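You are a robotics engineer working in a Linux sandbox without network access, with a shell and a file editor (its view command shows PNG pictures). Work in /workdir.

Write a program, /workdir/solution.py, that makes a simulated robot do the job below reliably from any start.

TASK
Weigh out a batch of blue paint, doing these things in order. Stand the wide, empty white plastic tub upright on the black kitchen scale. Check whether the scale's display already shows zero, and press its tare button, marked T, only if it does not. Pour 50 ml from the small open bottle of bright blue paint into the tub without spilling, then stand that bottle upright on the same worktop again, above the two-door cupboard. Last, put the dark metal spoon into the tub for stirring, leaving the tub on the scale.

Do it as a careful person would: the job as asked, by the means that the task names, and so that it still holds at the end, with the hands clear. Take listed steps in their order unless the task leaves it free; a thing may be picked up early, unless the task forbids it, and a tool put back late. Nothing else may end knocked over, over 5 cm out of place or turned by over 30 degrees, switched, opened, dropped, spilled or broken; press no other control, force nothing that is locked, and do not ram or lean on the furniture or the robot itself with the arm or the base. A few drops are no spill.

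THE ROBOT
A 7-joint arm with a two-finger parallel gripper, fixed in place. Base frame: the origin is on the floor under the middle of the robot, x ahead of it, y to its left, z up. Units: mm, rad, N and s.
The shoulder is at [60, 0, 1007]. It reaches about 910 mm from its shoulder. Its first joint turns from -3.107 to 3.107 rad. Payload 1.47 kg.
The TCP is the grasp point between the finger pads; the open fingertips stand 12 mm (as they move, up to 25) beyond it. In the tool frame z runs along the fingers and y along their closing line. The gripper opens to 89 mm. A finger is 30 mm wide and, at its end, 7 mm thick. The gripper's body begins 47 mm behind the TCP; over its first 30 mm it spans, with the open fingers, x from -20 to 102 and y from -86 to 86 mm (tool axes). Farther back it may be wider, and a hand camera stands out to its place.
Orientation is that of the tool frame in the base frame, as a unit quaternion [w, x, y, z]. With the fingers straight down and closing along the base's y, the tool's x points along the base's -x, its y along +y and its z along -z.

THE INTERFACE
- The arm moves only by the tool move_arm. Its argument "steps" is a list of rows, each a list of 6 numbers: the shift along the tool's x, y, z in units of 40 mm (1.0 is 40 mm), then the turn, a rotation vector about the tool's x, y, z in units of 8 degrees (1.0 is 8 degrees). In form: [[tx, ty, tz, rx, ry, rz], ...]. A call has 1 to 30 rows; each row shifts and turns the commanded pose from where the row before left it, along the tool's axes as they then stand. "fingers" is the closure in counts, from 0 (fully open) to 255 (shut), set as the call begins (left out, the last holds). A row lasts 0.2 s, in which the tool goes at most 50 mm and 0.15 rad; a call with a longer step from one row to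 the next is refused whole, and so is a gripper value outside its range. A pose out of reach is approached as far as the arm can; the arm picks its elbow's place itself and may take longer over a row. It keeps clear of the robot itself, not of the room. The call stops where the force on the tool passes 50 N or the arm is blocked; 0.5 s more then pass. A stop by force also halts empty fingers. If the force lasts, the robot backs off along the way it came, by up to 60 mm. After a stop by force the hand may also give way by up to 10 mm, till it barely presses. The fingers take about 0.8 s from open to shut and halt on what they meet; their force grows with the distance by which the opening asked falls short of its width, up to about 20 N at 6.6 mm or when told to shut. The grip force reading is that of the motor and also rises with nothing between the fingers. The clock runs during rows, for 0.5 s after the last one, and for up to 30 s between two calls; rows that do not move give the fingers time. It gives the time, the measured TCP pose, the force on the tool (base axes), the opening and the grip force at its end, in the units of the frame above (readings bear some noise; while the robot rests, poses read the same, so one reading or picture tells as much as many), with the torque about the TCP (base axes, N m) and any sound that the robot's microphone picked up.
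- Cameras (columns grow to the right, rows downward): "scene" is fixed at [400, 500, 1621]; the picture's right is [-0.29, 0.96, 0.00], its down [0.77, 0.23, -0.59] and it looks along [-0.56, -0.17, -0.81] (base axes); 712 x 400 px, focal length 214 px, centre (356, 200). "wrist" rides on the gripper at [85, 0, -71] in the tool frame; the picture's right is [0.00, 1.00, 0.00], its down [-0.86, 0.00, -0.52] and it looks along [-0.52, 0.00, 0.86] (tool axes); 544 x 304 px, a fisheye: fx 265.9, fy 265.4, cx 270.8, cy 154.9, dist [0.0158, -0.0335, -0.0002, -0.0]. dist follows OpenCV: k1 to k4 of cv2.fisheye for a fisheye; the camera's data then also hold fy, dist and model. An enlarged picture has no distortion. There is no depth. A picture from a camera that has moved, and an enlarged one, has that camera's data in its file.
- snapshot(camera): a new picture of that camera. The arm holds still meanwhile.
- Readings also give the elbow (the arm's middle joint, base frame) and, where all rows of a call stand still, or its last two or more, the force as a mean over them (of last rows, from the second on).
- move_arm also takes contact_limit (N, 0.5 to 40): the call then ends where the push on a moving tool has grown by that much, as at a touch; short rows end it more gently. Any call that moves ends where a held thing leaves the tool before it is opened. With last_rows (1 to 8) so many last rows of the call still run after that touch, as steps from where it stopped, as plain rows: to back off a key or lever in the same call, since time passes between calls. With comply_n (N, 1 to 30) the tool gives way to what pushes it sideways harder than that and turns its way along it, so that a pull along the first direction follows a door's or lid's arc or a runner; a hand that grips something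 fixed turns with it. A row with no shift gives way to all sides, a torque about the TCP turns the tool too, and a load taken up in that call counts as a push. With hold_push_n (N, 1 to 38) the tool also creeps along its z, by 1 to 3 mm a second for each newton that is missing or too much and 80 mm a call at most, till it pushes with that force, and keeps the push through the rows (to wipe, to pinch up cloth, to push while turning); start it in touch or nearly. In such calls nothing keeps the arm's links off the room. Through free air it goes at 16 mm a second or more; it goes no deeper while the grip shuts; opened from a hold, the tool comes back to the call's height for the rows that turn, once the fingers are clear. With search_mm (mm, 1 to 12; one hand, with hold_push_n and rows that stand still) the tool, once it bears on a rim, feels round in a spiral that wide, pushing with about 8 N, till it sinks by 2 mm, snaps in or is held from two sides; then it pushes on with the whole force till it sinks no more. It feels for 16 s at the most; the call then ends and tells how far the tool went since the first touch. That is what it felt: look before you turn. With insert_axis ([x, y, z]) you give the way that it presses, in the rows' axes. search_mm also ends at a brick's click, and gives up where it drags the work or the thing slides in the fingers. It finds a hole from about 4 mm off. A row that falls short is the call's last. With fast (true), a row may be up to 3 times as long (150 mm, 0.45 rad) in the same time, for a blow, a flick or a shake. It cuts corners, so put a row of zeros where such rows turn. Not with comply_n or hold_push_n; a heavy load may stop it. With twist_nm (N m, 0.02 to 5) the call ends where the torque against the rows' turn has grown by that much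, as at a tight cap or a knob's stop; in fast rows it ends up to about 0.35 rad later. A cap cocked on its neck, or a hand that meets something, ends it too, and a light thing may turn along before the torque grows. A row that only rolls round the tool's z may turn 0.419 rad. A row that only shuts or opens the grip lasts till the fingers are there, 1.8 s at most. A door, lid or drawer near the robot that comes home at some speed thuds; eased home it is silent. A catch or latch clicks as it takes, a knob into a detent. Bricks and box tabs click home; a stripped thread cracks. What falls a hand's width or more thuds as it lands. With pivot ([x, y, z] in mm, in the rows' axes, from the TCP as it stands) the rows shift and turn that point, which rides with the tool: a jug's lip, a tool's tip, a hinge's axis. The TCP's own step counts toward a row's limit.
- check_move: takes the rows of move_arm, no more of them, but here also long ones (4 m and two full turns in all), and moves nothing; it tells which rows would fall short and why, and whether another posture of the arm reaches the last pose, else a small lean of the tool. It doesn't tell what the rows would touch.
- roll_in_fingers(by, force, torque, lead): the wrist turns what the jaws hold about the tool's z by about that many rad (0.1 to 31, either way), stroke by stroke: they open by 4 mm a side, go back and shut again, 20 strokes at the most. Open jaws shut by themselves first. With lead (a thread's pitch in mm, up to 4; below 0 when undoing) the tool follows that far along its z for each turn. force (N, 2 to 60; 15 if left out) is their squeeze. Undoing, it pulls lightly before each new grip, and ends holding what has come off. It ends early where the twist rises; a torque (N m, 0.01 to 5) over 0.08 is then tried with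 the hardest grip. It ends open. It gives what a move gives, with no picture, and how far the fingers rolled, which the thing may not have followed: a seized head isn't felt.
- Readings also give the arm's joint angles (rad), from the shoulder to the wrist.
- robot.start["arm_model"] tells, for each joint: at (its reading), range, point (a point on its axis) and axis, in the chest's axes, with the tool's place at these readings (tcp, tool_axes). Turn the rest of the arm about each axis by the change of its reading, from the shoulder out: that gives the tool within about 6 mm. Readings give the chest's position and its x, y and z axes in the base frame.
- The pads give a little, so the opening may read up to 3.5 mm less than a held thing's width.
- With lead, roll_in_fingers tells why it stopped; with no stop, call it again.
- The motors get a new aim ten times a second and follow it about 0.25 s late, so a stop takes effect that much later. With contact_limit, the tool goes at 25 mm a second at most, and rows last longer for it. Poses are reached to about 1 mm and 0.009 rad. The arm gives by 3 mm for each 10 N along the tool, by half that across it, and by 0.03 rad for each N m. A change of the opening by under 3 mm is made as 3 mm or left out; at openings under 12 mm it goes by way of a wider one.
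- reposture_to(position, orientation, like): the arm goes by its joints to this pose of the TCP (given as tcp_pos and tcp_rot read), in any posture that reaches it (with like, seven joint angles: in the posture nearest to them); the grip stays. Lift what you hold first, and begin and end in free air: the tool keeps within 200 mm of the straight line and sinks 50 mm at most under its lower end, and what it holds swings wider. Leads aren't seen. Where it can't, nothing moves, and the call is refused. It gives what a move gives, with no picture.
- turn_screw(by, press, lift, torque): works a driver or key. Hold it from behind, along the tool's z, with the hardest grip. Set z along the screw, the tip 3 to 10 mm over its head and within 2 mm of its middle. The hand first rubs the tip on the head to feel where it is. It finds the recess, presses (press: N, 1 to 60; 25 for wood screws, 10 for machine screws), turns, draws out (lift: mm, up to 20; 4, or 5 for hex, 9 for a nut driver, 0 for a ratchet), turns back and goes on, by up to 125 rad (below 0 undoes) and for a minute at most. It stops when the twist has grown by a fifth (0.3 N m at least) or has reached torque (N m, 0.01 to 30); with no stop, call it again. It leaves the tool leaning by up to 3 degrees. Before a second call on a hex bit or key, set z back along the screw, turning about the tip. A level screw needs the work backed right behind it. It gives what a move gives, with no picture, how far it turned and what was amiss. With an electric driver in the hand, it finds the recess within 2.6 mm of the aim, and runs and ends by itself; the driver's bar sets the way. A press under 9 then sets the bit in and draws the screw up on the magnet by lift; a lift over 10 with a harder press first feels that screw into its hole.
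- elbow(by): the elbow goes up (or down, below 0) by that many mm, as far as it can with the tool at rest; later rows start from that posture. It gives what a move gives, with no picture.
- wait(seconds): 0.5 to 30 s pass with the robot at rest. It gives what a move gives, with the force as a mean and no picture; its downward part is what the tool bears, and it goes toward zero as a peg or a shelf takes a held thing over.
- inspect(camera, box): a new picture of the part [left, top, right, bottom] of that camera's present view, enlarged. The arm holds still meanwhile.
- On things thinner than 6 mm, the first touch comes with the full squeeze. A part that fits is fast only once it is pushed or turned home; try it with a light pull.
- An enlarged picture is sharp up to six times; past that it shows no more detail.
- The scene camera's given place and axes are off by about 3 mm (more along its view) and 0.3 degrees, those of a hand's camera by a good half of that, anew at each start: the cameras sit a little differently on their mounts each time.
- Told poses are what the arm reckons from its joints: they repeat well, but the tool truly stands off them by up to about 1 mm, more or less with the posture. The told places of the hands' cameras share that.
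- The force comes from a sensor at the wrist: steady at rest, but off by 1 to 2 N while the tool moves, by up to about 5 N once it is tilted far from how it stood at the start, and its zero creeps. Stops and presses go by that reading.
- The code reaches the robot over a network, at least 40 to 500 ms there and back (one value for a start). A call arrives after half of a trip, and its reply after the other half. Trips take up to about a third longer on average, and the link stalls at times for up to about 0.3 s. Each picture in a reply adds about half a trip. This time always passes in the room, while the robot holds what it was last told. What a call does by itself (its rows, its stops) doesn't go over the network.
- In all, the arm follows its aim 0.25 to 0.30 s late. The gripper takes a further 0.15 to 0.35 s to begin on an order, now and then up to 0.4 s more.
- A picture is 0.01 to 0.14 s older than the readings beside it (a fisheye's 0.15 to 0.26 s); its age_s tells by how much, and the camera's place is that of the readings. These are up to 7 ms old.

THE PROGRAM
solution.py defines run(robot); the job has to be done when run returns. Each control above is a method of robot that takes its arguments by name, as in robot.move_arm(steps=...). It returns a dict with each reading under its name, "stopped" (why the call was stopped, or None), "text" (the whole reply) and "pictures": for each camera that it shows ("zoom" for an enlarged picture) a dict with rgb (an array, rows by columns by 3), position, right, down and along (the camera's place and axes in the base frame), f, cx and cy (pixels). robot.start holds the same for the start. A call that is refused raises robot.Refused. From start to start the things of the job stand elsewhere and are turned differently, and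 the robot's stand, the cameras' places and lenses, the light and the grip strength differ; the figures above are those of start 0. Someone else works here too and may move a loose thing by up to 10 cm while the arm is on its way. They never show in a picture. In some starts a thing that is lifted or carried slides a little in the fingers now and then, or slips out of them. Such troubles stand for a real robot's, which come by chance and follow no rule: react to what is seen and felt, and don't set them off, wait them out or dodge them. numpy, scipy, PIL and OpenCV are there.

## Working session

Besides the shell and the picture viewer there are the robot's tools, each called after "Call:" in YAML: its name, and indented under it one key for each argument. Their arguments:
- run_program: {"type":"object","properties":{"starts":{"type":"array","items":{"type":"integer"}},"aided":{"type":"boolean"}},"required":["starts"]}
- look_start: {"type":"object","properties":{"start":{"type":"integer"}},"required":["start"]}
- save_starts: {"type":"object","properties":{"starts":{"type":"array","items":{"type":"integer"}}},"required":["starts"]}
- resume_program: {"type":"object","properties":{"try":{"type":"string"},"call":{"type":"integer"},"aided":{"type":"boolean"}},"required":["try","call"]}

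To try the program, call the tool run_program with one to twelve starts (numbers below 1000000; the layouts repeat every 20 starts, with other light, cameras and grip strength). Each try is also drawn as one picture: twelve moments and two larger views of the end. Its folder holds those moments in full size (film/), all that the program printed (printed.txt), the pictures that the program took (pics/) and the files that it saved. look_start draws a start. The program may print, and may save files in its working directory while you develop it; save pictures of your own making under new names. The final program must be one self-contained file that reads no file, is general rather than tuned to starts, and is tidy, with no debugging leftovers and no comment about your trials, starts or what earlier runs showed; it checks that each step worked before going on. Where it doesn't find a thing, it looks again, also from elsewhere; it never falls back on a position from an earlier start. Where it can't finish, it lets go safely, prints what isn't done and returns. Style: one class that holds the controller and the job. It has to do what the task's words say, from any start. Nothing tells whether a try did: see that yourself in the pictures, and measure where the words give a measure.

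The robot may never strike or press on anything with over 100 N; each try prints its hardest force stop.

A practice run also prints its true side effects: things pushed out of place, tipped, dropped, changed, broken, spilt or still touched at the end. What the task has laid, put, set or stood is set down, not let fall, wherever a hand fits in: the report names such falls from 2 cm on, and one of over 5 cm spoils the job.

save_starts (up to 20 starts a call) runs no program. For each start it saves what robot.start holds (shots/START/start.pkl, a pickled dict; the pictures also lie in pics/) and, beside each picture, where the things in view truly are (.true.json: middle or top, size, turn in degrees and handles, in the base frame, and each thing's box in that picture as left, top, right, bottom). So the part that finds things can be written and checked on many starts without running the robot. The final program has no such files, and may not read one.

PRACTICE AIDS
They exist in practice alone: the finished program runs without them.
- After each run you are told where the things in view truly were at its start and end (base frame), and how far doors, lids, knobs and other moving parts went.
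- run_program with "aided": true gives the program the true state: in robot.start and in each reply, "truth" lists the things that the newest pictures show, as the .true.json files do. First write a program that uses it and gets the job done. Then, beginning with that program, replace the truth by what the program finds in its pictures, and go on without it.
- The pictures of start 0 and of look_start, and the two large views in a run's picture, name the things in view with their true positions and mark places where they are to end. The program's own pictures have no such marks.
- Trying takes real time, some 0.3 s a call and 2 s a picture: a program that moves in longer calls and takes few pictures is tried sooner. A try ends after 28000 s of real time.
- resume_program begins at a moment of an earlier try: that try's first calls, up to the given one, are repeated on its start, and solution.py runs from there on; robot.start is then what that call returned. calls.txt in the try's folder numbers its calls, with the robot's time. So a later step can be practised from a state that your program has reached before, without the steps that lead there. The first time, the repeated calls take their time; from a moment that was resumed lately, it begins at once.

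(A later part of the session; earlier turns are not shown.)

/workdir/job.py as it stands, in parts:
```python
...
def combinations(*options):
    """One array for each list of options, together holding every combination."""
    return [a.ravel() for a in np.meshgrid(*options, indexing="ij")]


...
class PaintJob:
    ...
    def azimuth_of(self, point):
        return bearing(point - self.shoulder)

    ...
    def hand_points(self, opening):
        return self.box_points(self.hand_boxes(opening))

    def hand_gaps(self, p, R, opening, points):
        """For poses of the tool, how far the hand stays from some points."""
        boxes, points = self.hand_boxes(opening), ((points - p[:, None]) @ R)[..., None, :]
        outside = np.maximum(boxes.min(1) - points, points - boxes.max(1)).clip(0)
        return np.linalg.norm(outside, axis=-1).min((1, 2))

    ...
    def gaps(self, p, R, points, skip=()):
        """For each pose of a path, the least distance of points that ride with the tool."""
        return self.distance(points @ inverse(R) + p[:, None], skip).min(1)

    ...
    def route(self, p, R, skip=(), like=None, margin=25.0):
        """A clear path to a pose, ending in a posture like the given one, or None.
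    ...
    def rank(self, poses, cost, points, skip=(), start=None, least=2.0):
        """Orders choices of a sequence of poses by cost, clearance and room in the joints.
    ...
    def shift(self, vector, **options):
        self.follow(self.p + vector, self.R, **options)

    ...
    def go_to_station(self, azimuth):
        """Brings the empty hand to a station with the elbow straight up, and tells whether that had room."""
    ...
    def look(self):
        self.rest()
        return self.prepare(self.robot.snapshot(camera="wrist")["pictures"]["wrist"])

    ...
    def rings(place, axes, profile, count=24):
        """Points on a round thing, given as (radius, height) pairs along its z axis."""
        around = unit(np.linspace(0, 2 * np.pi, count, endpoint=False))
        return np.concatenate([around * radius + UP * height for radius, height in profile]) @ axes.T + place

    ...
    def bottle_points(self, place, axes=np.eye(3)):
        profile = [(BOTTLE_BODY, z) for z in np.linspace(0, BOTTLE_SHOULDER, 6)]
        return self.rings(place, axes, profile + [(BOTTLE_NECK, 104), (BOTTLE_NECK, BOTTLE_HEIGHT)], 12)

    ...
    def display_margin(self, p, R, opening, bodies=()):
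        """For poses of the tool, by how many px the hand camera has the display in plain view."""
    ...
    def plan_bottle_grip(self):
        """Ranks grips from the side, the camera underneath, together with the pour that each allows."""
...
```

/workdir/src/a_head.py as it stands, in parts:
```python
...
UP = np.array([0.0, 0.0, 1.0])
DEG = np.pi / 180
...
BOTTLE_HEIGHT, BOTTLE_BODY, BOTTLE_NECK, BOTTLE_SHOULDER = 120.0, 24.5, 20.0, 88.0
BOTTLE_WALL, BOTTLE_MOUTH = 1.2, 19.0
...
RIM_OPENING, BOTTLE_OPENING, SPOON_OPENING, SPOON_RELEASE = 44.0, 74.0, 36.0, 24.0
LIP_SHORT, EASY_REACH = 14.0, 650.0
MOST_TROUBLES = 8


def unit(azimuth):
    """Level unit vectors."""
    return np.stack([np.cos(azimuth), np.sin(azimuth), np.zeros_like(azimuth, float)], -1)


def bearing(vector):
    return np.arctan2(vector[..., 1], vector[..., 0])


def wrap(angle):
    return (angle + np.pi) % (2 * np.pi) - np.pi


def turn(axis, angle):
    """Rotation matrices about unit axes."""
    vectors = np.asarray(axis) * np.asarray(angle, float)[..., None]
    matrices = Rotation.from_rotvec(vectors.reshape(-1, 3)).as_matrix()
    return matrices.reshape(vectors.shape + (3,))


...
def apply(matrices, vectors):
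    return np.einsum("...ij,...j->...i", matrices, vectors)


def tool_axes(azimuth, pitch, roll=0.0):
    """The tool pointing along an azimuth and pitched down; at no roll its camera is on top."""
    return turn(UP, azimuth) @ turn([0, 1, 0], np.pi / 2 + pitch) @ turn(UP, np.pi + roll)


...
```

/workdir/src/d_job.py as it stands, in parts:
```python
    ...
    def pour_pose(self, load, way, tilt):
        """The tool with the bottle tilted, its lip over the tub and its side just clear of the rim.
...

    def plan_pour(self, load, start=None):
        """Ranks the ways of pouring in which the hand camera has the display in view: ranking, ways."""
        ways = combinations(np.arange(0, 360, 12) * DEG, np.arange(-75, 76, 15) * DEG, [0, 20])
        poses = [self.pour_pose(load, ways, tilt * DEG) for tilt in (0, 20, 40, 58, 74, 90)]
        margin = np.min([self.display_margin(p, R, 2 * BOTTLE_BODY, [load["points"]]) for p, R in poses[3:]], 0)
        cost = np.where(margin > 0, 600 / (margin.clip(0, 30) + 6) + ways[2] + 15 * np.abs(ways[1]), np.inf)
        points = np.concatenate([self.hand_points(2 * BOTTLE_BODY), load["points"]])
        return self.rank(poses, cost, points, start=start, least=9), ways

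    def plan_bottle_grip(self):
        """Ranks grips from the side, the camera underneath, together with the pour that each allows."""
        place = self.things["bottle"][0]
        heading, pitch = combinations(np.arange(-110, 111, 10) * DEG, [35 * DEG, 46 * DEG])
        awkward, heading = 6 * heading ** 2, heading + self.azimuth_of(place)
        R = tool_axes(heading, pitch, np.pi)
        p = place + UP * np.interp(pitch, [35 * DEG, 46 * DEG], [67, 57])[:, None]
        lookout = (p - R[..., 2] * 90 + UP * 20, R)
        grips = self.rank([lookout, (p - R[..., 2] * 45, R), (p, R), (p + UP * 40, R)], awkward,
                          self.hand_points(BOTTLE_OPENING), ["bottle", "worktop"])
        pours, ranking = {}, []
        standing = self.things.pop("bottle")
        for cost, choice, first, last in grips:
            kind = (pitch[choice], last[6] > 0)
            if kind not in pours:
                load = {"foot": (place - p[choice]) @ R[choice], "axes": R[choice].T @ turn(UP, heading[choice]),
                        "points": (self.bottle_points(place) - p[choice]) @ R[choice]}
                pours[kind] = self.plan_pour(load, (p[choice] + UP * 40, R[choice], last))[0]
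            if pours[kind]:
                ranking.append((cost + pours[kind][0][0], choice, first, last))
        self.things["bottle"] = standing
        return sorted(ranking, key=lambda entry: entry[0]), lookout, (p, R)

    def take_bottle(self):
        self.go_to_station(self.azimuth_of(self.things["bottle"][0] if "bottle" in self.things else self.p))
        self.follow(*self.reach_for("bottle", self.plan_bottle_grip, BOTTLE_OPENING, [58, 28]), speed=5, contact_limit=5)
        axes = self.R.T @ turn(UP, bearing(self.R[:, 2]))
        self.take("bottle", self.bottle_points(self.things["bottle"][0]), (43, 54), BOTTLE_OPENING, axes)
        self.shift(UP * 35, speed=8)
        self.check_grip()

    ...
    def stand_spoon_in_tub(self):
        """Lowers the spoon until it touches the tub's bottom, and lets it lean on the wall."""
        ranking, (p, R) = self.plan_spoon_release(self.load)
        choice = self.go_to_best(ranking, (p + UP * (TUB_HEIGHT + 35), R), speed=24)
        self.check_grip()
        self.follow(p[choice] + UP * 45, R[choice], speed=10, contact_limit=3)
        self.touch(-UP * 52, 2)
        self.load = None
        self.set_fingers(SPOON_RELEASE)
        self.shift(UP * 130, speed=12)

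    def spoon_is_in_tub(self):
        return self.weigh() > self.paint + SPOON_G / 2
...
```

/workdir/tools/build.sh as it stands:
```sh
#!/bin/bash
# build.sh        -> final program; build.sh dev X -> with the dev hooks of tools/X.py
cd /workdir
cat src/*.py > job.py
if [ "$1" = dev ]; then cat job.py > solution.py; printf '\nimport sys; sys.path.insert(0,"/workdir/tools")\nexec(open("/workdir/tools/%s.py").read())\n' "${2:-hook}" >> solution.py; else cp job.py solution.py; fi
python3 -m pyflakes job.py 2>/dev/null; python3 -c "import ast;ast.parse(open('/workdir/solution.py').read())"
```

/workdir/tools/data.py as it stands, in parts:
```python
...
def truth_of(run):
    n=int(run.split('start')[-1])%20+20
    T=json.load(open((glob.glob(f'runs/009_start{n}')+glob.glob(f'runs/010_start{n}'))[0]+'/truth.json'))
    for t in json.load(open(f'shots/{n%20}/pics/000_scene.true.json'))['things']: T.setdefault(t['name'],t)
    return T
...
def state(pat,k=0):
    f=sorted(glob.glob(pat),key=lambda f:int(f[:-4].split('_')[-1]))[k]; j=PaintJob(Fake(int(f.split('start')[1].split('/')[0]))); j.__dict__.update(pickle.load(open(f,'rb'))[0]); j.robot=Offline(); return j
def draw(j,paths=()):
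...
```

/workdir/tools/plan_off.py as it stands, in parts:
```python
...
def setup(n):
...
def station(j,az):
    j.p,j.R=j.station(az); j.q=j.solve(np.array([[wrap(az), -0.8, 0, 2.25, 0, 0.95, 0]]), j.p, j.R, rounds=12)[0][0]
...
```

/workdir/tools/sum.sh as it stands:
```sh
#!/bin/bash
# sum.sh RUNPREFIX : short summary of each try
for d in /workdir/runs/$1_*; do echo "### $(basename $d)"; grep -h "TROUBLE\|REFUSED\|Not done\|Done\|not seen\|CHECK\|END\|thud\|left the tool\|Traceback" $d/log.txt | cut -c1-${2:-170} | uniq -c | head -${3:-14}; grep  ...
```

```bash
cd /workdir; tools/sum.sh 019; for s in 25 23 21 38 22; do echo "## $s"; grep "FIND" runs/019_start$s/log.txt | awk '$3==1' | cut -c6-90 | sed 's/\[[0-9. -]*\] err/err/' | tr '\n' ';'; echo; done
```

```text
### 019_start21
      3   #24 reposture_to REFUSED it found no way there; nothing moved
      1 Done: 55 g of paint, about 50 ml, and the spoon are in the tub.
      1 END t 389.5 11:17:24
w35 w0 w0 i48 i55 w55 w85 
### 019_start22
      1 Done: 55 g of paint, about 50 ml, and the spoon are in the tub.
      1 END t 385.1 11:22:30
w35 w0 w0 i48 i55 w55 w85 
### 019_start23
      3   #12 reposture_to REFUSED it found no way there; nothing moved
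      1 Done: 55 g of paint, about 50 ml, and the spoon are in the tub.
      1 END t 342.6 11:16:15
w35 w0 w0 i48 i55 w55 w85 
### 019_start25
      1 TROUBLE RuntimeError('there is no clear way for the arm') ['add_spoon', 'spoon_is_in_tub', 'w', 'weigh', 'face_display', 'go_to_best']
      1 Done: 54 g of paint, about 49 ml, and the spoon are in the tub.
      1 END t 480.8 11:24:21
w35 w0 w0 i49 i54 w54 w84 
### 019_start32
      1   #39 reposture_to REFUSED it found no way there; nothing moved
      2   #42 reposture_to REFUSED it found no way there; nothing moved
      1 TROUBLE RuntimeError('there is no clear way for the arm') ['pour_batch', 'w', 'take_bottle', 'reach_for', 'go_to_best']
      1   #127 reposture_to REFUSED it found no way there; nothing moved
      2   #130 reposture_to REFUSED it found no way there; nothing moved
      1 TROUBLE RuntimeError('there is no clear way for the arm') ['pour_batch', 'w', 'take_bottle', 'reach_for', 'go_to_best']
      1   #175 reposture_to REFUSED it found no way there; nothing moved
      2   #178 reposture_to REFUSED it found no way there; nothing moved
      1 TROUBLE RuntimeError('there is no clear way for the arm') ['pour_batch', 'w', 'take_bottle', 'reach_for', 'go_to_best']
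      1   #223 reposture_to REFUSED it found no way there; nothing moved
      2   #226 reposture_to REFUSED it found no way there; nothing moved
      1 TROUBLE RuntimeError('there is no clear way for the arm') ['pour_batch', 'w', 'take_bottle', 'reach_for', 'go_to_best']
      1   #271 reposture_to REFUSED it found no way there; nothing moved
      2   #274 reposture_to REFUSED it found no way there; nothing moved
w35 w0 w0 w0 w0 w0 w0 w0 w0 w0 
### 019_start38
      1 Done: 55 g of paint, about 50 ml, and the spoon are in the tub.
      1 END t 338.9 11:15:30
w35 w0 w0 i45 i55 w55 w85 
## 25
tub 1 [0.69 0.31] err [ 1.2 -0.9];tub 1 [0.68 0.26] err [ 1.2 -0.9];scale 1 [0.64] err [1.2 0.6] yaw -0.0;tub 1 [0.24 0.72] err [ 0.7 -0.9];tub 1 [0.5  0.76] err [0.7 0.6];scale 1 [0.84] err [1.2 0.6] yaw -0.0;scale 1 [0.87] err [0.2 0.6] yaw -0.0;tub 1 [0.49 0.75] err [ 0.7 -0.4];scale 1 [0.89] err [1.2 0.6] yaw -0.0;tub 1 [0.49 0.76] err [ 0.7 -0.4];scale 1 [0.89] err [1.2 0.6] yaw -0.0;bottle 1 [0.95] err [ 1.8 -0.2];bottle 1 [0.92] err [ 1.9 -0.5];bottle 1 [0.85] err [ 2.7 -0.4];bottle 1 [0.83] err [ 1.5 -0. ];tub 1 [0.52 0.78] err [0.7 0.1];scale 1 [0.89] err [1.2 0.6] yaw -0.0;spoon 1 [0.83] err [-1.9 -0.9] yaw 0.0 tilt 4;spoon 1 [0.62] err [0.1 0.1] yaw 0.0 tilt 4;spoon 1 [0.9] err [-0.2  1.9] yaw 0.0 tilt 4;spoon 1 [0.77] err [-0.2  0.9] yaw -1.0 tilt 4;tub 1 [0.5  0.73] err [ 1.3 -1.2];scale 1 [0.88] err [1.3 0.4] yaw -0.0;
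## 23
tub 1 [0.69 0.35] err [1.2 0.9];tub 1 [0.68 0.34] err [1.2 0.9];scale 1 [0.64] err [ 1.3 -1.6] yaw -0.0;tub 1 [0.47 0.71] err [0.3 0.9];tub 1 [0.49 0.74] err [-0.7 -1.6];scale 1 [0.7] err [ 0.3 -1.6] yaw -0.0;scale 1 [0.88] err [ 1.3 -0.6] yaw -0.0;tub 1 [0.52 0.73] err [-1.7 -1.1];scale 1 [0.89] err [-1.  -0.3] yaw 1.0;tub 1 [0.51 0.73] err [-1.7 -0.6];scale 1 [0.89] err [-0.7 -0.6] yaw -0.0;bottle 1 [0.98] err [ 2.7 -1.6];bottle 1 [0.94] err [ 2.7 -1.9];bottle 1 [0.95] err [ 3.  -1.9];bottle 1 [0.88] err [ 3.2 -1.8];tub 1 [0.5  0.77] err [ 0.3 -0.6];scale 1 [0.89] err [ 0.3 -1.6] yaw -0.0;spoon 1 [0.87] err [ 0.9 -0.1] yaw 0.0 tilt 4;spoon 1 [0.72] err [ 1.9 -0.1] yaw 0.0 tilt 4;tub 1 [0.56 0.72] err [-0.7 -0.1];scale 1 [0.88] err [-0.7 -0.6] yaw -0.0;
## 21
tub 1 [0.46 0.38] err [0.7 4.8];tub 1 [0.42 0.33] err [-0.3  0.3];scale 1 [0.61] err [-0.3  1.3] yaw -0.0;tub 1 [0.41 0.42] err [0.5 5.5];tub 1 [0.45 0.49] err [2.5 1. ];scale 1 [0.67] err [ 0.7 -0.7] yaw -0.0;scale 1 [0.85] err [1. 2.] yaw -1.0;tub 1 [0.47 0.52] err [2.  2.5];scale 1 [0.88] err [1.7 3.3] yaw -0.0;tub 1 [0.47 0.57] err [2.5 2. ];scale 1 [0.88] err [1.7 0.3] yaw -0.0;bottle 1 [0.98] err [-0.5  3.3];bottle 1 [0.98] err [0.1 2.2];bottle 1 [0.9] err [0.3 3.6];bottle 1 [0.84] err [0.7 3.1];tub 1 [0.46 0.53] err [2.5 2. ];scale 1 [0.87] err [ 0.7 -0.7] yaw -0.0;spoon 1 [0.78] err [-0.6 -1.6] yaw 0.0 tilt 4;spoon 1 [0.7] err [-0.6 -1.6] yaw -1.0 tilt 4;tub 1 [0.51 0.6 ] err [2.5 2.5];scale 1 [0.88] err [1.7 0.3] yaw -0.0;
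## 38
tub 1 [0.66 0.28] err [-0.4 -0.6];tub 1 [0.64 0.3 ] err [-0.4 -0.6];scale 1 [0.69] err [ 1.2 -1.6] yaw -0.0;tub 1 [0.25 0.72] err [ 0.7 -0.6];tub 1 [0.54 0.78] err [-2.8 -2.1];scale 1 [0.85] err [-1.8 -1.6] yaw -0.0;scale 1 [0.9] err [ 1.2 -0.6] yaw -0.0;tub 1 [0.55 0.78] err [-3.8 -0.6];scale 1 [0.89] err [-2.8 -0.6] yaw -0.0;tub 1 [0.53 0.78] err [-3.8 -0.6];scale 1 [0.89] err [-2.8 -0.6] yaw -0.0;bottle 1 [0.98] err [0.8 6.6];bottle 1 [0.91] err [1.2 8.1];bottle 1 [0.89] err [1.5 7.4];bottle 1 [0.81] err [0.5 6.6];tub 1 [0.56 0.79] err [-2.3 -1.6];scale 1 [0.88] err [-1.8 -1.6] yaw -0.0;spoon 1 [0.79] err [0.6 1.1] yaw 0.0 tilt 4;spoon 1 [0.68] err [-3.8  1.1] yaw 1.0 tilt 4;tub 1 [0.57 0.74] err [-3.3 -2.1];scale 1 [0.89] err [-4.1  0.7] yaw 1.0;
## 22
tub 1 [0.71 0.36] err [-0.8  4.4];tub 1 [0.65 0.39] err [-0.3  2.4];tub 1 [0.61 0.39] err [0.2 2.9];scale 1 [0.78] err [-1.8  1.9] yaw -0.0;tub 1 [0.36 0.64] err [-0.3  3.4];tub 1 [0.48 0.73] err [-2.8 -1.6];scale 1 [0.69] err [-2.8 -1.1] yaw -0.0;scale 1 [0.88] err [ 1.2 -2.1] yaw -0.0;tub 1 [0.5  0.73] err [-2.8  0.9];scale 1 [0.88] err [-1.8  0.9] yaw -0.0;tub 1 [0.51 0.71] err [-2.8  0.9];scale 1 [0.88] err [-1.8  1.9] yaw -0.0;bottle 1 [0.99] err [3.4 1.9];bottle 1 [1.] err [4.2 3.3];bottle 1 [1.] err [4.1 3.2];bottle 1 [0.89] err [4.5 2.4];tub 1 [0.51 0.77] err [-2.3 -1.1];scale 1 [0.88] err [-1.8 -1.1] yaw -0.0;spoon 1 [0.8] err [0.5 2.4] yaw 0.0 tilt 4;spoon 1 [0.67] err [1.7 3.6] yaw -1.0 tilt 4;tub 1 [0.55 0.72] err [-1.3  1.4];scale 1 [0.89] err [-1.8  1.9] yaw -0.0;
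```

```bash
cd /workdir && cat > /tmp/t13.py <<'E'
from data import *
j=state('runs/019_start32/take_bottle_*.pkl',0)
from plan_off import station
im,px=draw(j)
T=truth_of('runs/019_start32')
for k,t in T.items():
    if 'centre' in t and 'size' in t and 850<t.get('foot_top_z',[0])[0]<880: print(k,t['centre'],t['size']); cv2.circle(im,px(t['centre']),int(min(t['size'][:2])/4),(255,255,0),1)
cv2.imwrite('view/m.png',cv2.resize(im[::-1],None,fx=1.3,fy=1.3))
place=j.things['bottle'][0]; j.opening=74; station(j,j.azimuth_of(place))
rk,look,(p,R)=j.plan_bottle_grip(); print(len(rk))
heading, pitch = combinations(np.arange(-110, 111, 10), [35, 46])
for c,i,q0,q1 in rk: print(round(c),heading[i],pitch[i],q0.round(1), j.gaps(p[[i]],R[[i]],j.hand_points(74),['bottle','worktop']), j.route(look[0][i],look[1][i],like=q0) is not None)
for i in range(len(p)): print(heading[i],pitch[i],[j.gaps(a[[i]],R[[i]],j.hand_points(74),['bottle','worktop']+s).round()[0] for a in (look[0],p) for s in ([],['clutter'])])
E
./py /tmp/t13.py; grep -A12 "== take_bottle" runs/019_start32/log.txt | head -14 | cut -c1-200; awk '/== stand_spoon_in_tub/{p=1} p' runs/019_start25/log.txt | head -14 | cut -c1-200
```

```text
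rinse tub [412.0, -203.0, 930.0] [126.0, 123.0, 120.0]
cyan paint bottle [665.0, -178.0, 930.0] [49.0, 49.0, 120.0]
old spoon [397.0, -409.0, 872.0] [155.0, 39.0, 11.0]
white squeeze bottle [670.0, -253.0, 955.0] [65.0, 65.0, 169.0]
kitchen scale [520.0, 17.0, 879.0] [170.0, 220.0, 18.0]
cyan bottle cap [600.0, -300.0, 885.0] [45.0, 45.0, 30.0]
0
-110 35 [np.float64(45.0), np.float64(82.0), np.float64(-25.0), np.float64(71.0)]
-110 46 [np.float64(32.0), np.float64(82.0), np.float64(-25.0), np.float64(72.0)]
-100 35 [np.float64(52.0), np.float64(62.0), np.float64(-21.0), np.float64(64.0)]
-100 46 [np.float64(41.0), np.float64(67.0), np.float64(-22.0), np.float64(68.0)]
-90 35 [np.float64(47.0), np.float64(47.0), np.float64(-14.0), np.float64(48.0)]
-90 46 [np.float64(47.0), np.float64(57.0), np.float64(-14.0), np.float64(52.0)]
-80 35 [np.float64(37.0), np.float64(37.0), np.float64(-9.0), np.float64(32.0)]
-80 46 [np.float64(53.0), np.float64(53.0), np.float64(-9.0), np.float64(33.0)]
-70 35 [np.float64(28.0), np.float64(28.0), np.float64(-1.0), np.float64(14.0)]
-70 46 [np.float64(35.0), np.float64(35.0), np.float64(-1.0), np.float64(15.0)]
-60 35 [np.float64(3.0), np.float64(3.0), np.float64(7.0), np.float64(7.0)]
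-60 46 [np.float64(1.0), np.float64(1.0), np.float64(7.0), np.float64(9.0)]
-50 35 [np.float64(-29.0), np.float64(-29.0), np.float64(7.0), np.float64(7.0)]
-50 46 [np.float64(-14.0), np.float64(-14.0), np.float64(10.0), np.float64(10.0)]
-40 35 [np.float64(-30.0), np.float64(-30.0), np.float64(6.0), np.float64(7.0)]
-40 46 [np.float64(-15.0), np.float64(-15.0), np.float64(6.0), np.float64(9.0)]
-30 35 [np.float64(-29.0), np.float64(-29.0), np.float64(1.0), np.float64(13.0)]
-30 46 [np.float64(-14.0), np.float64(-14.0), np.float64(1.0), np.float64(18.0)]
-20 35 [np.float64(3.0), np.float64(3.0), np.float64(-8.0), np.float64(17.0)]
-20 46 [np.float64(1.0), np.float64(1.0), np.float64(-8.0), np.float64(28.0)]
-10 35 [np.float64(28.0), np.float64(28.0), np.float64(-16.0), np.float64(24.0)]
-10 46 [np.float64(35.0), np.float64(35.0), np.float64(-16.0), np.float64(31.0)]
0 35 [np.float64(37.0), np.float64(37.0), np.float64(-21.0), np.float64(42.0)]
0 46 [np.float64(40.0), np.float64(53.0), np.float64(-21.0), np.float64(44.0)]
10 35 [np.float64(41.0), np.float64(47.0), np.float64(-24.0), np.float64(64.0)]
10 46 [np.float64(30.0), np.float64(57.0), np.float64(-24.0), np.float64(64.0)]
20 35 [np.float64(30.0), np.float64(62.0), np.float64(-23.0), np.float64(67.0)]
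20 46 [np.float64(21.0), np.float64(67.0), np.float64(-24.0), np.float64(64.0)]
30 35 [np.float64(21.0), np.float64(82.0), np.float64(-22.0), np.float64(68.0)]
30 46 [np.float64(10.0), np.float64(82.0), np.float64(-25.0), np.float64(65.0)]
40 35 [np.float64(9.0), np.float64(104.0), np.float64(-28.0), np.float64(69.0)]
40 46 [np.float64(-1.0), np.float64(101.0), np.float64(-33.0), np.float64(67.0)]
50 35 [np.float64(-1.0), np.float64(125.0), np.float64(-43.0), np.float64(72.0)]
50 46 [np.float64(-12.0), np.float64(119.0), np.float64(-46.0), np.float64(68.0)]
60 35 [np.float64(-15.0), np.float64(141.0), np.float64(-44.0), np.float64(76.0)]
60 46 [np.float64(-21.0), np.float64(136.0), np.float64(-45.0), np.float64(70.0)]
70 35 [np.float64(-27.0), np.float64(153.0), np.float64(-42.0), np.float64(80.0)]
70 46 [np.float64(-30.0), np.float64(146.0), np.float64(-42.0), np.float64(73.0)]
80 35 [np.float64(-39.0), np.float64(165.0), np.float64(-46.0), np.float64(85.0)]
80 46 [np.float64(-41.0), np.float64(157.0), np.float64(-46.0), np.float64(77.0)]
90 35 [np.float64(-46.0), np.float64(177.0), np.float64(-47.0), np.float64(90.0)]
90 46 [np.float64(-47.0), np.float64(167.0), np.float64(-44.0), np.float64(83.0)]
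100 35 [np.float64(-46.0), np.float64(188.0), np.float64(-46.0), np.float64(96.0)]
100 46 [np.float64(-48.0), np.float64(178.0), np.float64(-45.0), np.float64(89.0)]
110 35 [np.float64(-42.0), np.float64(198.0), np.float64(-43.0), np.float64(98.0)]
110 46 [np.float64(-40.0), np.float64(188.0), np.float64(-42.0), np.float64(91.0)]
== take_bottle  call 97 t 152.1 11:05:08
  #99 t156.4 15  [436.1, 57.3, 1229.6] op 0.0 F [0.3, 0.8, 1.4] T [-0.11, 0.16, -0.09] q [ 0.2 -0.8 -0.   2.3 -0.   0.9  0. ]  
  #100 t157.8 RP  [423.5, -109.9, 1229.9] op 0.0 F [0.4, 0.7, 1.4] T [-0.02, 0.18, -0.09] q [-0.3 -0.8 -0.   2.3 -0.   0.9  0. ]  
  #101 t160.6 6 {'fingers': 43} [423.8, -108.8, 1230.0] op 74.1 F [0.6, 1.2, 1.6] T [-0.08, 0.22, -0.16] q [-0.3 -0.8 -0.   2.3 -0.   0.9  0. ]  
TROUBLE RuntimeError('there is no clear way for the arm') ['pour_batch', 'w', 'take_bottle', 'reach_for', 'go_to_best']
== withdraw  call 101 t 160.6 11:05:18
  #103 t162.6 RP  [423.8, -108.8, 1230.0] op 74.1 F [0.7, 1.2, 1.6] T [-0.08, 0.24, -0.15] q [-0.3 -0.8 -0.   2.3 -0.   0.9  0. ]  
== survey (['tub', 'scale'],) call 103 t 162.6 11:05:21
  #104 t164.2 RP  [413.0, 140.4, 1229.9] op 74.1 F [0.3, 0.1, 1.1] T [-0.07, 0.13, -0.01] q [ 0.4 -0.8  0.   2.3  0.   0.9 -0. ]  
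  #107 t166.4 RP  [432.7, 76.3, 1229.8] op 74.1 F [0.3, 0.7, 1.2] T [-0.12, 0.15, -0.08] q [ 0.2 -0.8 -0.   2.3 -0.   0.9  0. ]  
  #110 t168.6 RP  [439.7, 10.4, 1230.0] op 74.1 F [0.4, 1.0, 1.8] T [-0.12, 0.23, -0.13] q [ 0.  -0.8 -0.   2.3  0.   0.9 -0. ]  
  #113 t170.8 RP  [435.3, -56.4, 1230.0] op 74.1 F [0.7, 0.7, 1.4] T [-0.09, 0.22, -0.11] q [-0.1 -0.8 -0.   2.3  0.   0.9 -0. ]  
  #116 t173.0 RP  [420.3, -120.1, 1230.0] op 74.1 F [0.6, 1.0, 1.6] T [-0.06, 0.24, -0.14] q [-0.3 -0.8 -0.   2.3 -0.   0.9  0. ]  
--
== stand_spoon_in_tub  call 246 t 406.6 11:22:34
  #248 t413.8 29  [325.5, 517.5, 1139.5] op 10.0 F [0.3, 0.7, 0.2] T [-0.07, 0.09, -0.01] q [ 2.   0.7 -1.4  1.1  0.3  1.6 -2. ]  
  #249 t419.4 14 {'contact_limit': 3} [325.1, 516.9, 1029.0] op 10.0 F [0.0, 0.7, 0.3] T [-0.07, 0.04, 0.0] q [ 2.2  0.8 -1.4  1.5  0.3  1.3 -2. ]  
  #250 t426.0 29 {'contact_limit': 2} [324.5, 517.8, 979.3] op 10.0 F [-0.2, 0.7, 0.9] T [-0.08, 0.02, -0.01] q [ 2.2  0.8 -1.4  1.6  0.4  1.2 -2. ] STOP stopped in row 29: the force on the tool chang
  #251 t428.7 6 {'fingers': 186} [324.5, 517.9, 979.3] op 23.6 F [0.0, 0.7, 0.5] T [-0.07, 0.04, 0.0] q [ 2.2  0.8 -1.4  1.6  0.4  1.2 -2. ]  
  #252 t432.3 14  [324.2, 517.4, 1109.1] op 23.6 F [0.0, 0.6, 0.5] T [-0.07, 0.05, -0.01] q [ 2.1  0.7 -1.4  1.3  0.3  1.5 -2. ]  
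== weigh  call 252 t 432.3 11:23:18
TROUBLE RuntimeError('there is no clear way for the arm') ['add_spoon', 'spoon_is_in_tub', 'w', 'weigh', 'face_display', 'go_to_best']
== withdraw  call 252 t 432.3 11:23:18
  #254 t435.6 4  [297.2, 463.5, 1170.2] op 23.6 F [0.3, 0.8, 0.4] T [-0.08, 0.08, -0.02] q [ 2.4  0.6 -1.6  1.4  0.2  1.6 -2. ]  
  #255 t438.9 RP  [233.2, 338.4, 1229.9] op 23.6 F [-0.1, -0.3, 0.2] T [0.0, 0.08, -0.01] q [ 1.1 -0.8  0.   2.3  0.   0.9 -0. ]  
== survey (['tub', 'scale'],) call 255 t 438.9 11:23:25
  #256 t440.1 RP  [277.2, 311.6, 1229.7] op 23.6 F [-0.1, -0.4, 0.1] T [0.01, 0.09, -0.01] q [ 1.  -0.8 -0.   2.3  0.   0.9  0. ]  
  #259 t443.0 RP  [327.9, 269.7, 1230.1] op 23.6 F [-0.2, 0.0, 0.4] T [-0.04, 0.09, -0.03] q [ 0.8 -0.8  0.   2.3  0.   0.9 -0. ]  
```

View /workdir/view/m.png

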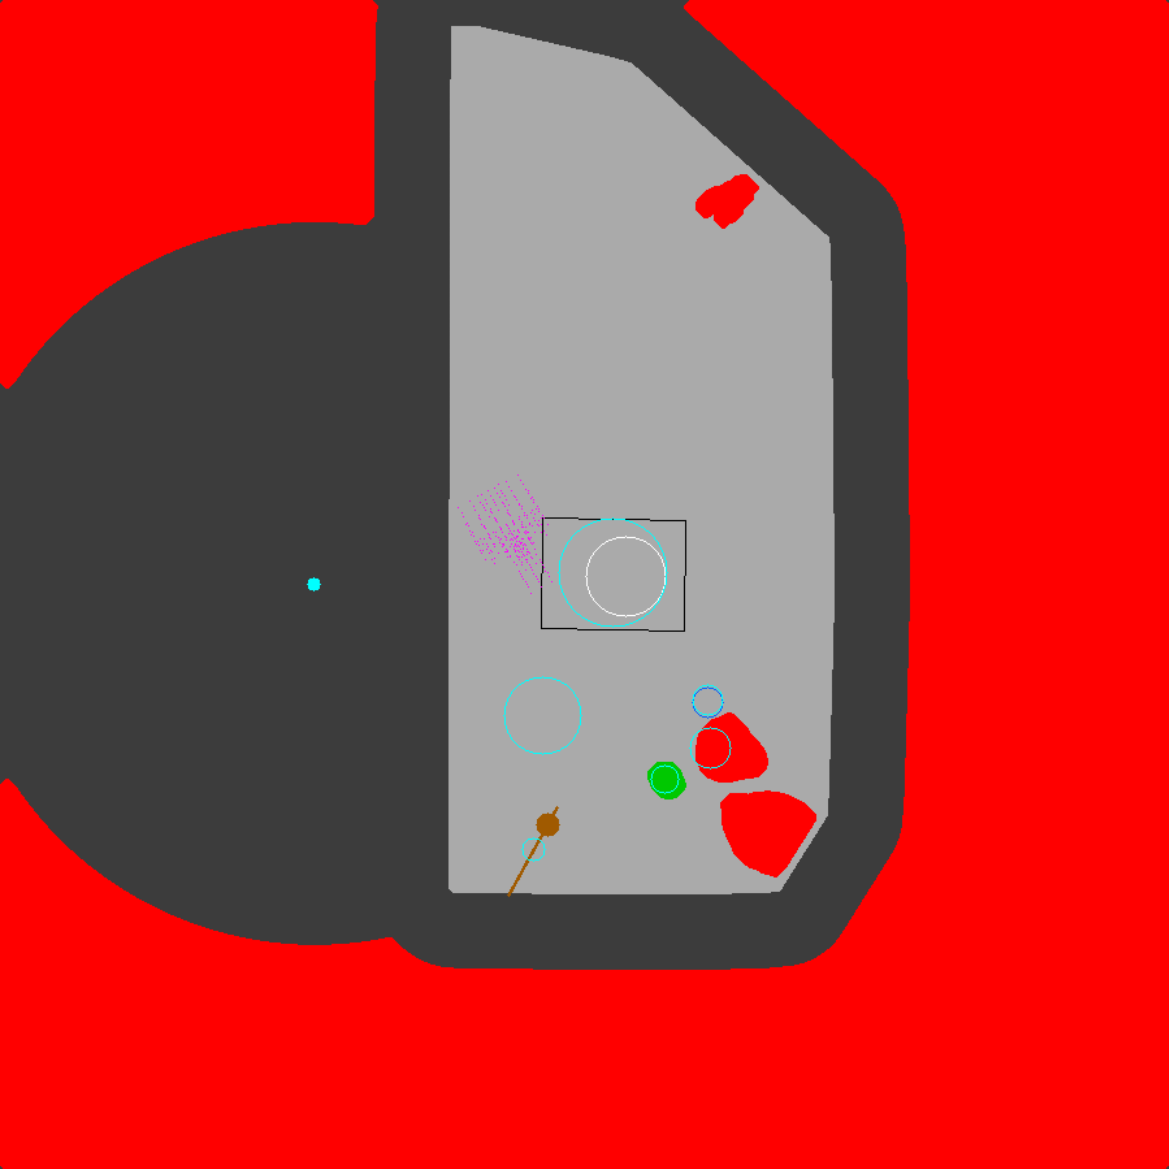

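```bash
cd /workdir && grep -h -A9 "== take_bottle" runs/01[79]_start*/log.txt >/dev/null; for d in runs/017_* runs/019_*; do awk '/== take_bottle/{p=1} p&&/fingers.: 255/{print FILENAME,$0; exit}' $d/log.txt | cut -c1-150; done
python3 - <<'E'
s=open('src/d_job.py').read()
old=s[s.index('    def plan_pour('):s.index('    def take_bottle(')]
new='''    def plan_pour(self, load, start=None):
        """Ranks the ways of pouring in which the hand camera sees the display and the hand stays dry: ranking, ways."""
        ways = toward, sideways, extra = combinations(np.arange(0, 360, 12) * DEG, np.arange(-75, 76, 15) * DEG, [0, 20])
        poses = [self.pour_pose(load, ways, tilt * DEG) for tilt in (0, 20, 40, 58, 74, 90)]
        margin = np.min([self.display_margin(p, R, 2 * BOTTLE_BODY, [load["points"]]) for p, R in poses[3:]], 0)
        p, R = poses[-1]
        lip = p + apply(R, load["foot"] + (UP * BOTTLE_HEIGHT + unit(sideways) * BOTTLE_MOUTH) @ load["axes"].T)
        stream = np.stack([lip + unit(toward) * ahead - UP * down for ahead, down in ((4, 4), (8, 20), (10, 40))], 1)
        dry = self.hand_gaps(p, R, 2 * BOTTLE_BODY, stream) > 16
        cost = np.where((margin > 0) & dry, 600 / (margin.clip(0, 30) + 6) + extra + 15 * np.abs(sideways), np.inf)
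        points = np.concatenate([self.hand_points(2 * BOTTLE_BODY), load["points"]])
        return self.rank(poses, cost, points, start=start, least=9), ways

    def plan_bottle_grip(self):
        """Ranks grips from the side, the camera underneath, together with the pour that each allows."""
        place = self.things["bottle"][0]
        heading, kind = combinations(np.arange(-110, 111, 10) * DEG, range(len(BOTTLE_GRIPS)))
        pitch, height, short = np.array(BOTTLE_GRIPS)[kind].T
        awkward, heading = 6 * heading ** 2 + 12 * kind ** 2, heading + self.azimuth_of(place)
        R = tool_axes(heading, pitch, np.pi)
        p = place + UP * height[:, None] - unit(heading) * short[:, None]
        lookout = (p - R[..., 2] * 90 + UP * 20, R)
        grips = self.rank([lookout, (p - R[..., 2] * 45, R), (p, R), (p + UP * 40, R)], awkward,
                          self.hand_points(BOTTLE_OPENING), ["bottle", "worktop"])
        pours, ranking = {}, []
        standing = self.things.pop("bottle")
        for cost, choice, first, last in grips:
            alike = (kind[choice], last[6] > 0)
            if alike not in pours:
                load = {"foot": (place - p[choice]) @ R[choice], "axes": R[choice].T @ turn(UP, heading[choice]),
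                        "points": (self.bottle_points(place) - p[choice]) @ R[choice]}
                pours[alike] = self.plan_pour(load, (p[choice] + UP * 40, R[choice], last))[0]
            if pours[alike]:
                ranking.append((cost + pours[alike][0][0], choice, first, last))
        self.things["bottle"] = standing
        return sorted(ranking, key=lambda entry: entry[0]), lookout, (p, R)

'''
s=s.replace(old,new)
s=s.replace('''        self.shift(UP * 130, speed=12)
''','''        self.shift(UP * 130, speed=12)
        self.go_to_station(self.azimuth_of(self.p))
''')
open('src/d_job.py','w').write(s)
s=open('src/a_head.py').read()
s=s.replace("LIP_SHORT, EASY_REACH = 14.0, 650.0\n","""LIP_SHORT, EASY_REACH = 14.0, 650.0
# Grips of the bottle: the tool's pitch, its height, and how far it stays short of the axis.
BOTTLE_GRIPS = ((35 * DEG, 67, 3), (46 * DEG, 62, 8), (57 * DEG, 84, 6), (68 * DEG, 86, 2))
""")
open('src/a_head.py','w').write(s)
E
tools/build.sh; cat > /tmp/t14.py <<'E'
from plan_off import *
import data
heading, kind = combinations(np.arange(-110, 111, 10), range(4))
def show(j,n):
    j.opening=74; station(j,j.azimuth_of(j.things['bottle'][0])); t=time.time()
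    rk,look,(p,R)=j.plan_bottle_grip(); t=time.time()-t
    if not rk: print(n,'NONE'); return
    best={}
    for c,i,q0,q1 in rk: best.setdefault(kind[i],'k%d h%d c%.0f g%.0f'%(kind[i],heading[i],c,j.gaps(p[[i]],R[[i]],j.hand_points(74),['bottle','worktop'])[0]))
    c,i,q0,q1=rk[0]; place=j.things.pop('bottle')[0]; h=bearing(R[i][:,2])
    load={"foot": (place - p[i]) @ R[i], "axes": R[i].T @ turn(UP, h),"points": (j.bottle_points(place) - p[i]) @ R[i]}
    pr,ways=j.plan_pour(load,(p[i]+UP*40,R[i],q1))
    if not pr: print(n,'NO POUR',list(best.values())); return
    k=pr[0][1]; w=[o[k] for o in ways]
    P=[j.pour_pose(load,w,a*DEG) for a in (0,20,40,58,74,90)]
    m=[j.display_margin(a[None],b[None],49,[load['points']])[0] for a,b in P[3:]]
    print(n,' ; '.join(best.values()),'| pours',len(pr),'toward %.0f side %.0f ex %d'%(wrap(w[0]-j.things['scale'][1]-np.pi/2)/DEG,w[1]/DEG,w[2]),np.round(m),'%.1fs'%t)
if __name__=='__main__':
  j=setup(20)
  for k,(pi,z,sh) in enumerate(job.BOTTLE_GRIPS):
    R=tool_axes(np.zeros(1),pi,np.pi); pts=j.rings(np.zeros(3),np.eye(3),[(20,z) for z in (95,100,105,110,115,120)]+[(24.5,88),(24.5,80)],36)
    print(k,'palm gap',[j.hand_gaps(np.array([[-sh+e,0,z]]),R,89,pts).round(1) for e in (0,4,8)])
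  show(data.state('runs/019_start32/take_bottle_*.pkl',0),'32r')
  for n in [n for n in range(20,40) if n!=28]:
    j=setup(n); j.things['tub']=(j.things['scale'][0],0.); show(j,n)
E
./py /tmp/t14.py
```

```text
runs/017_start21/log.txt   #136 t238.4 6 {'fingers': 255} [475.0, 106.2, 938.0] op 47.6 F [-0.5, 0.2, 0.2] T [0.04, -0.07, 0.02] q [ 0.6 -0.1  0.   2.
runs/017_start26/log.txt   #135 t200.4 6 {'fingers': 255} [264.8, 308.9, 937.0] op 48.0 F [0.2, -0.2, 0.4] T [0.0, 0.06, -0.01] q [ 1.3 -0.1  0.2  2.4
runs/017_start27/log.txt   #90 t164.8 6 {'fingers': 255} [425.4, -390.5, 937.7] op 48.3 F [0.7, -0.2, 0.5] T [0.09, 0.12, -0.14] q [-0.4  0.  -0.3  2.
runs/017_start32/log.txt   #218 t337.2 6 {'fingers': 255} [665.5, -181.7, 927.5] op 49.0 F [1.0, 1.0, 0.8] T [0.0, 0.15, -0.12] q [ 0.1  0.5 -0.2  1.7
runs/017_start35/log.txt   #87 t150.2 6 {'fingers': 255} [365.9, 579.1, 936.4] op 46.8 F [1.0, 0.1, 0.1] T [-0.02, 0.2, 0.03] q [ 1.3  0.4 -0.3  1.8 -
runs/019_start21/log.txt   #104 t183.9 6 {'fingers': 255} [474.6, 105.1, 936.9] op 47.6 F [0.1, 0.0, 0.4] T [0.07, -0.04, 0.01] q [ 0.6 -0.1  0.   2.5
runs/019_start22/log.txt   #97 t173.5 6 {'fingers': 255} [407.3, 568.4, 937.6] op 46.4 F [-0.5, 1.0, 3.3] T [-0.1, -0.15, -0.17] q [ 1.2  0.4 -0.3  1.
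runs/019_start23/log.txt   #99 t161.8 6 {'fingers': 255} [257.9, 238.7, 937.4] op 48.5 F [1.8, -1.8, -4.3] T [-0.15, -0.25, 0.04] q [ 1.2 -0.2  0.2  2
runs/019_start25/log.txt   #105 t192.6 6 {'fingers': 255} [575.8, 264.5, 937.4] op 47.6 F [-1.2, 1.5, 1.2] T [-0.09, 0.1, -0.15] q [ 0.8  0.1 -0.2  2.
runs/019_start38/log.txt   #96 t153.2 6 {'fingers': 255} [523.9, 423.4, 937.5] op 47.2 F [0.3, -1.8, 1.3] T [0.04, 0.01, 0.01] q [0.4 0.3 0.3 2.  1.6 
0 palm gap [array([9.5]), array([5.6]), array([1.9])]
1 palm gap [array([5.6]), array([1.6]), array([0.])]
2 palm gap [array([9.2]), array([7.]), array([4.8])]
3 palm gap [array([8.7]), array([7.2]), array([5.7])]
32r k1 h-70 c274 g7 ; k2 h-60 c322 g13 | pours 9 toward -71 side -30 ex 20 [64. 50. 15.] 0.6s
20 k0 h-30 c154 g70 ; k1 h-20 c167 g80 ; k2 h-20 c207 g76 ; k3 h-30 c284 g72 | pours 11 toward -45 side -30 ex 20 [61. 65. 44.] 1.4s
21 k0 h-60 c160 g200 ; k1 h-60 c171 g200 ; k2 h-50 c208 g200 ; k3 h-40 c314 g200 | pours 12 toward -45 side -30 ex 20 [61. 65. 45.] 1.4s
22 k0 h-10 c187 g22 ; k1 h-10 c205 g22 ; k2 h-20 c275 g13 ; k3 h-40 c326 g25 | pours 10 toward -45 side -30 ex 20 [61. 65. 45.] 1.3s
23 k0 h-90 c168 g98 ; k1 h-90 c183 g105 ; k2 h-90 c225 g119 ; k3 h-90 c299 g131 | pours 11 toward -57 side -30 ex 20 [66. 71. 43.] 1.7s
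24 k0 h60 c160 g55 ; k1 h60 c179 g56 ; k2 h-30 c279 g46 | pours 14 toward 51 side 30 ex 20 [66. 72. 43.] 1.5s
25 k0 h-20 c155 g56 ; k1 h-20 c176 g56 ; k2 h-20 c221 g60 ; k3 h-30 c301 g44 | pours 10 toward -69 side -30 ex 20 [58. 62. 40.] 1.4s
26 k0 h-80 c164 g96 ; k1 h-80 c177 g96 ; k2 h-70 c219 g122 ; k3 h70 c301 g200 | pours 10 toward -45 side -30 ex 20 [60. 64. 44.] 1.5s
27 k0 h-40 c155 g90 ; k1 h30 c169 g129 ; k2 h20 c219 g127 | pours 19 toward -72 side -30 ex 20 [56. 60. 38.] 1.7s
29 k0 h10 c194 g34 ; k1 h-10 c212 g16 ; k2 h-30 c279 g9 ; k3 h-40 c315 g22 | pours 2 toward -81 side -30 ex 20 [50. 54. 26.] 1.3s
30 k0 h-50 c157 g200 ; k1 h-40 c171 g200 ; k2 h-30 c220 g200 | pours 7 toward -45 side -30 ex 20 [62. 65. 44.] 1.3s
31 k0 h-40 c157 g170 ; k1 h-40 c171 g169 ; k2 h-20 c229 g200 | pours 7 toward -45 side -30 ex 20 [60. 64. 45.] 1.3s
32 k0 h-80 c205 g23 ; k1 h-80 c220 g27 ; k2 h-70 c291 g32 | pours 19 toward -72 side -30 ex 20 [56. 61. 39.] 0.9s
33 k0 h-20 c153 g200 ; k1 h-20 c165 g200 ; k2 h-30 c222 g200 ; k3 h-40 c345 g200 | pours 11 toward -45 side -30 ex 20 [61. 65. 45.] 1.3s
34 k0 h-50 c157 g118 ; k1 h-40 c168 g130 ; k2 h-30 c204 g165 ; k3 h-30 c331 g177 | pours 13 toward -45 side -30 ex 20 [62. 65. 45.] 1.3s
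35 k0 h-10 c169 g32 ; k1 h-10 c184 g34 ; k2 h-40 c229 g25 ; k3 h-40 c341 g40 | pours 11 toward -45 side -30 ex 20 [61. 64. 44.] 1.3s
36 k0 h-20 c153 g174 ; k1 h-10 c172 g184 ; k2 h-30 c215 g168 ; k3 h-40 c289 g170 | pours 12 toward -69 side -30 ex 20 [58. 63. 41.] 1.4s
37 k0 h-60 c161 g200 ; k1 h-60 c173 g200 ; k2 h-60 c213 g200 ; k3 h-40 c285 g200 | pours 13 toward -57 side -30 ex 20 [66. 72. 44.] 1.5s
38 k0 h20 c209 g30 ; k2 h-20 c289 g12 ; k1 h20 c321 g29 ; k3 h-20 c385 g28 | pours 5 toward 87 side 30 ex 20 [44. 46.  8.] 1.0s
39 k0 h-50 c157 g72 ; k1 h-50 c173 g72 ; k2 h-30 c221 g82 ; k3 h20 c293 g106 | pours 13 toward -57 side -30 ex 20 [66. 73. 44.] 1.5s
```

```bash
cd /workdir && tools/build.sh dev full
```

```text
(no output)
```

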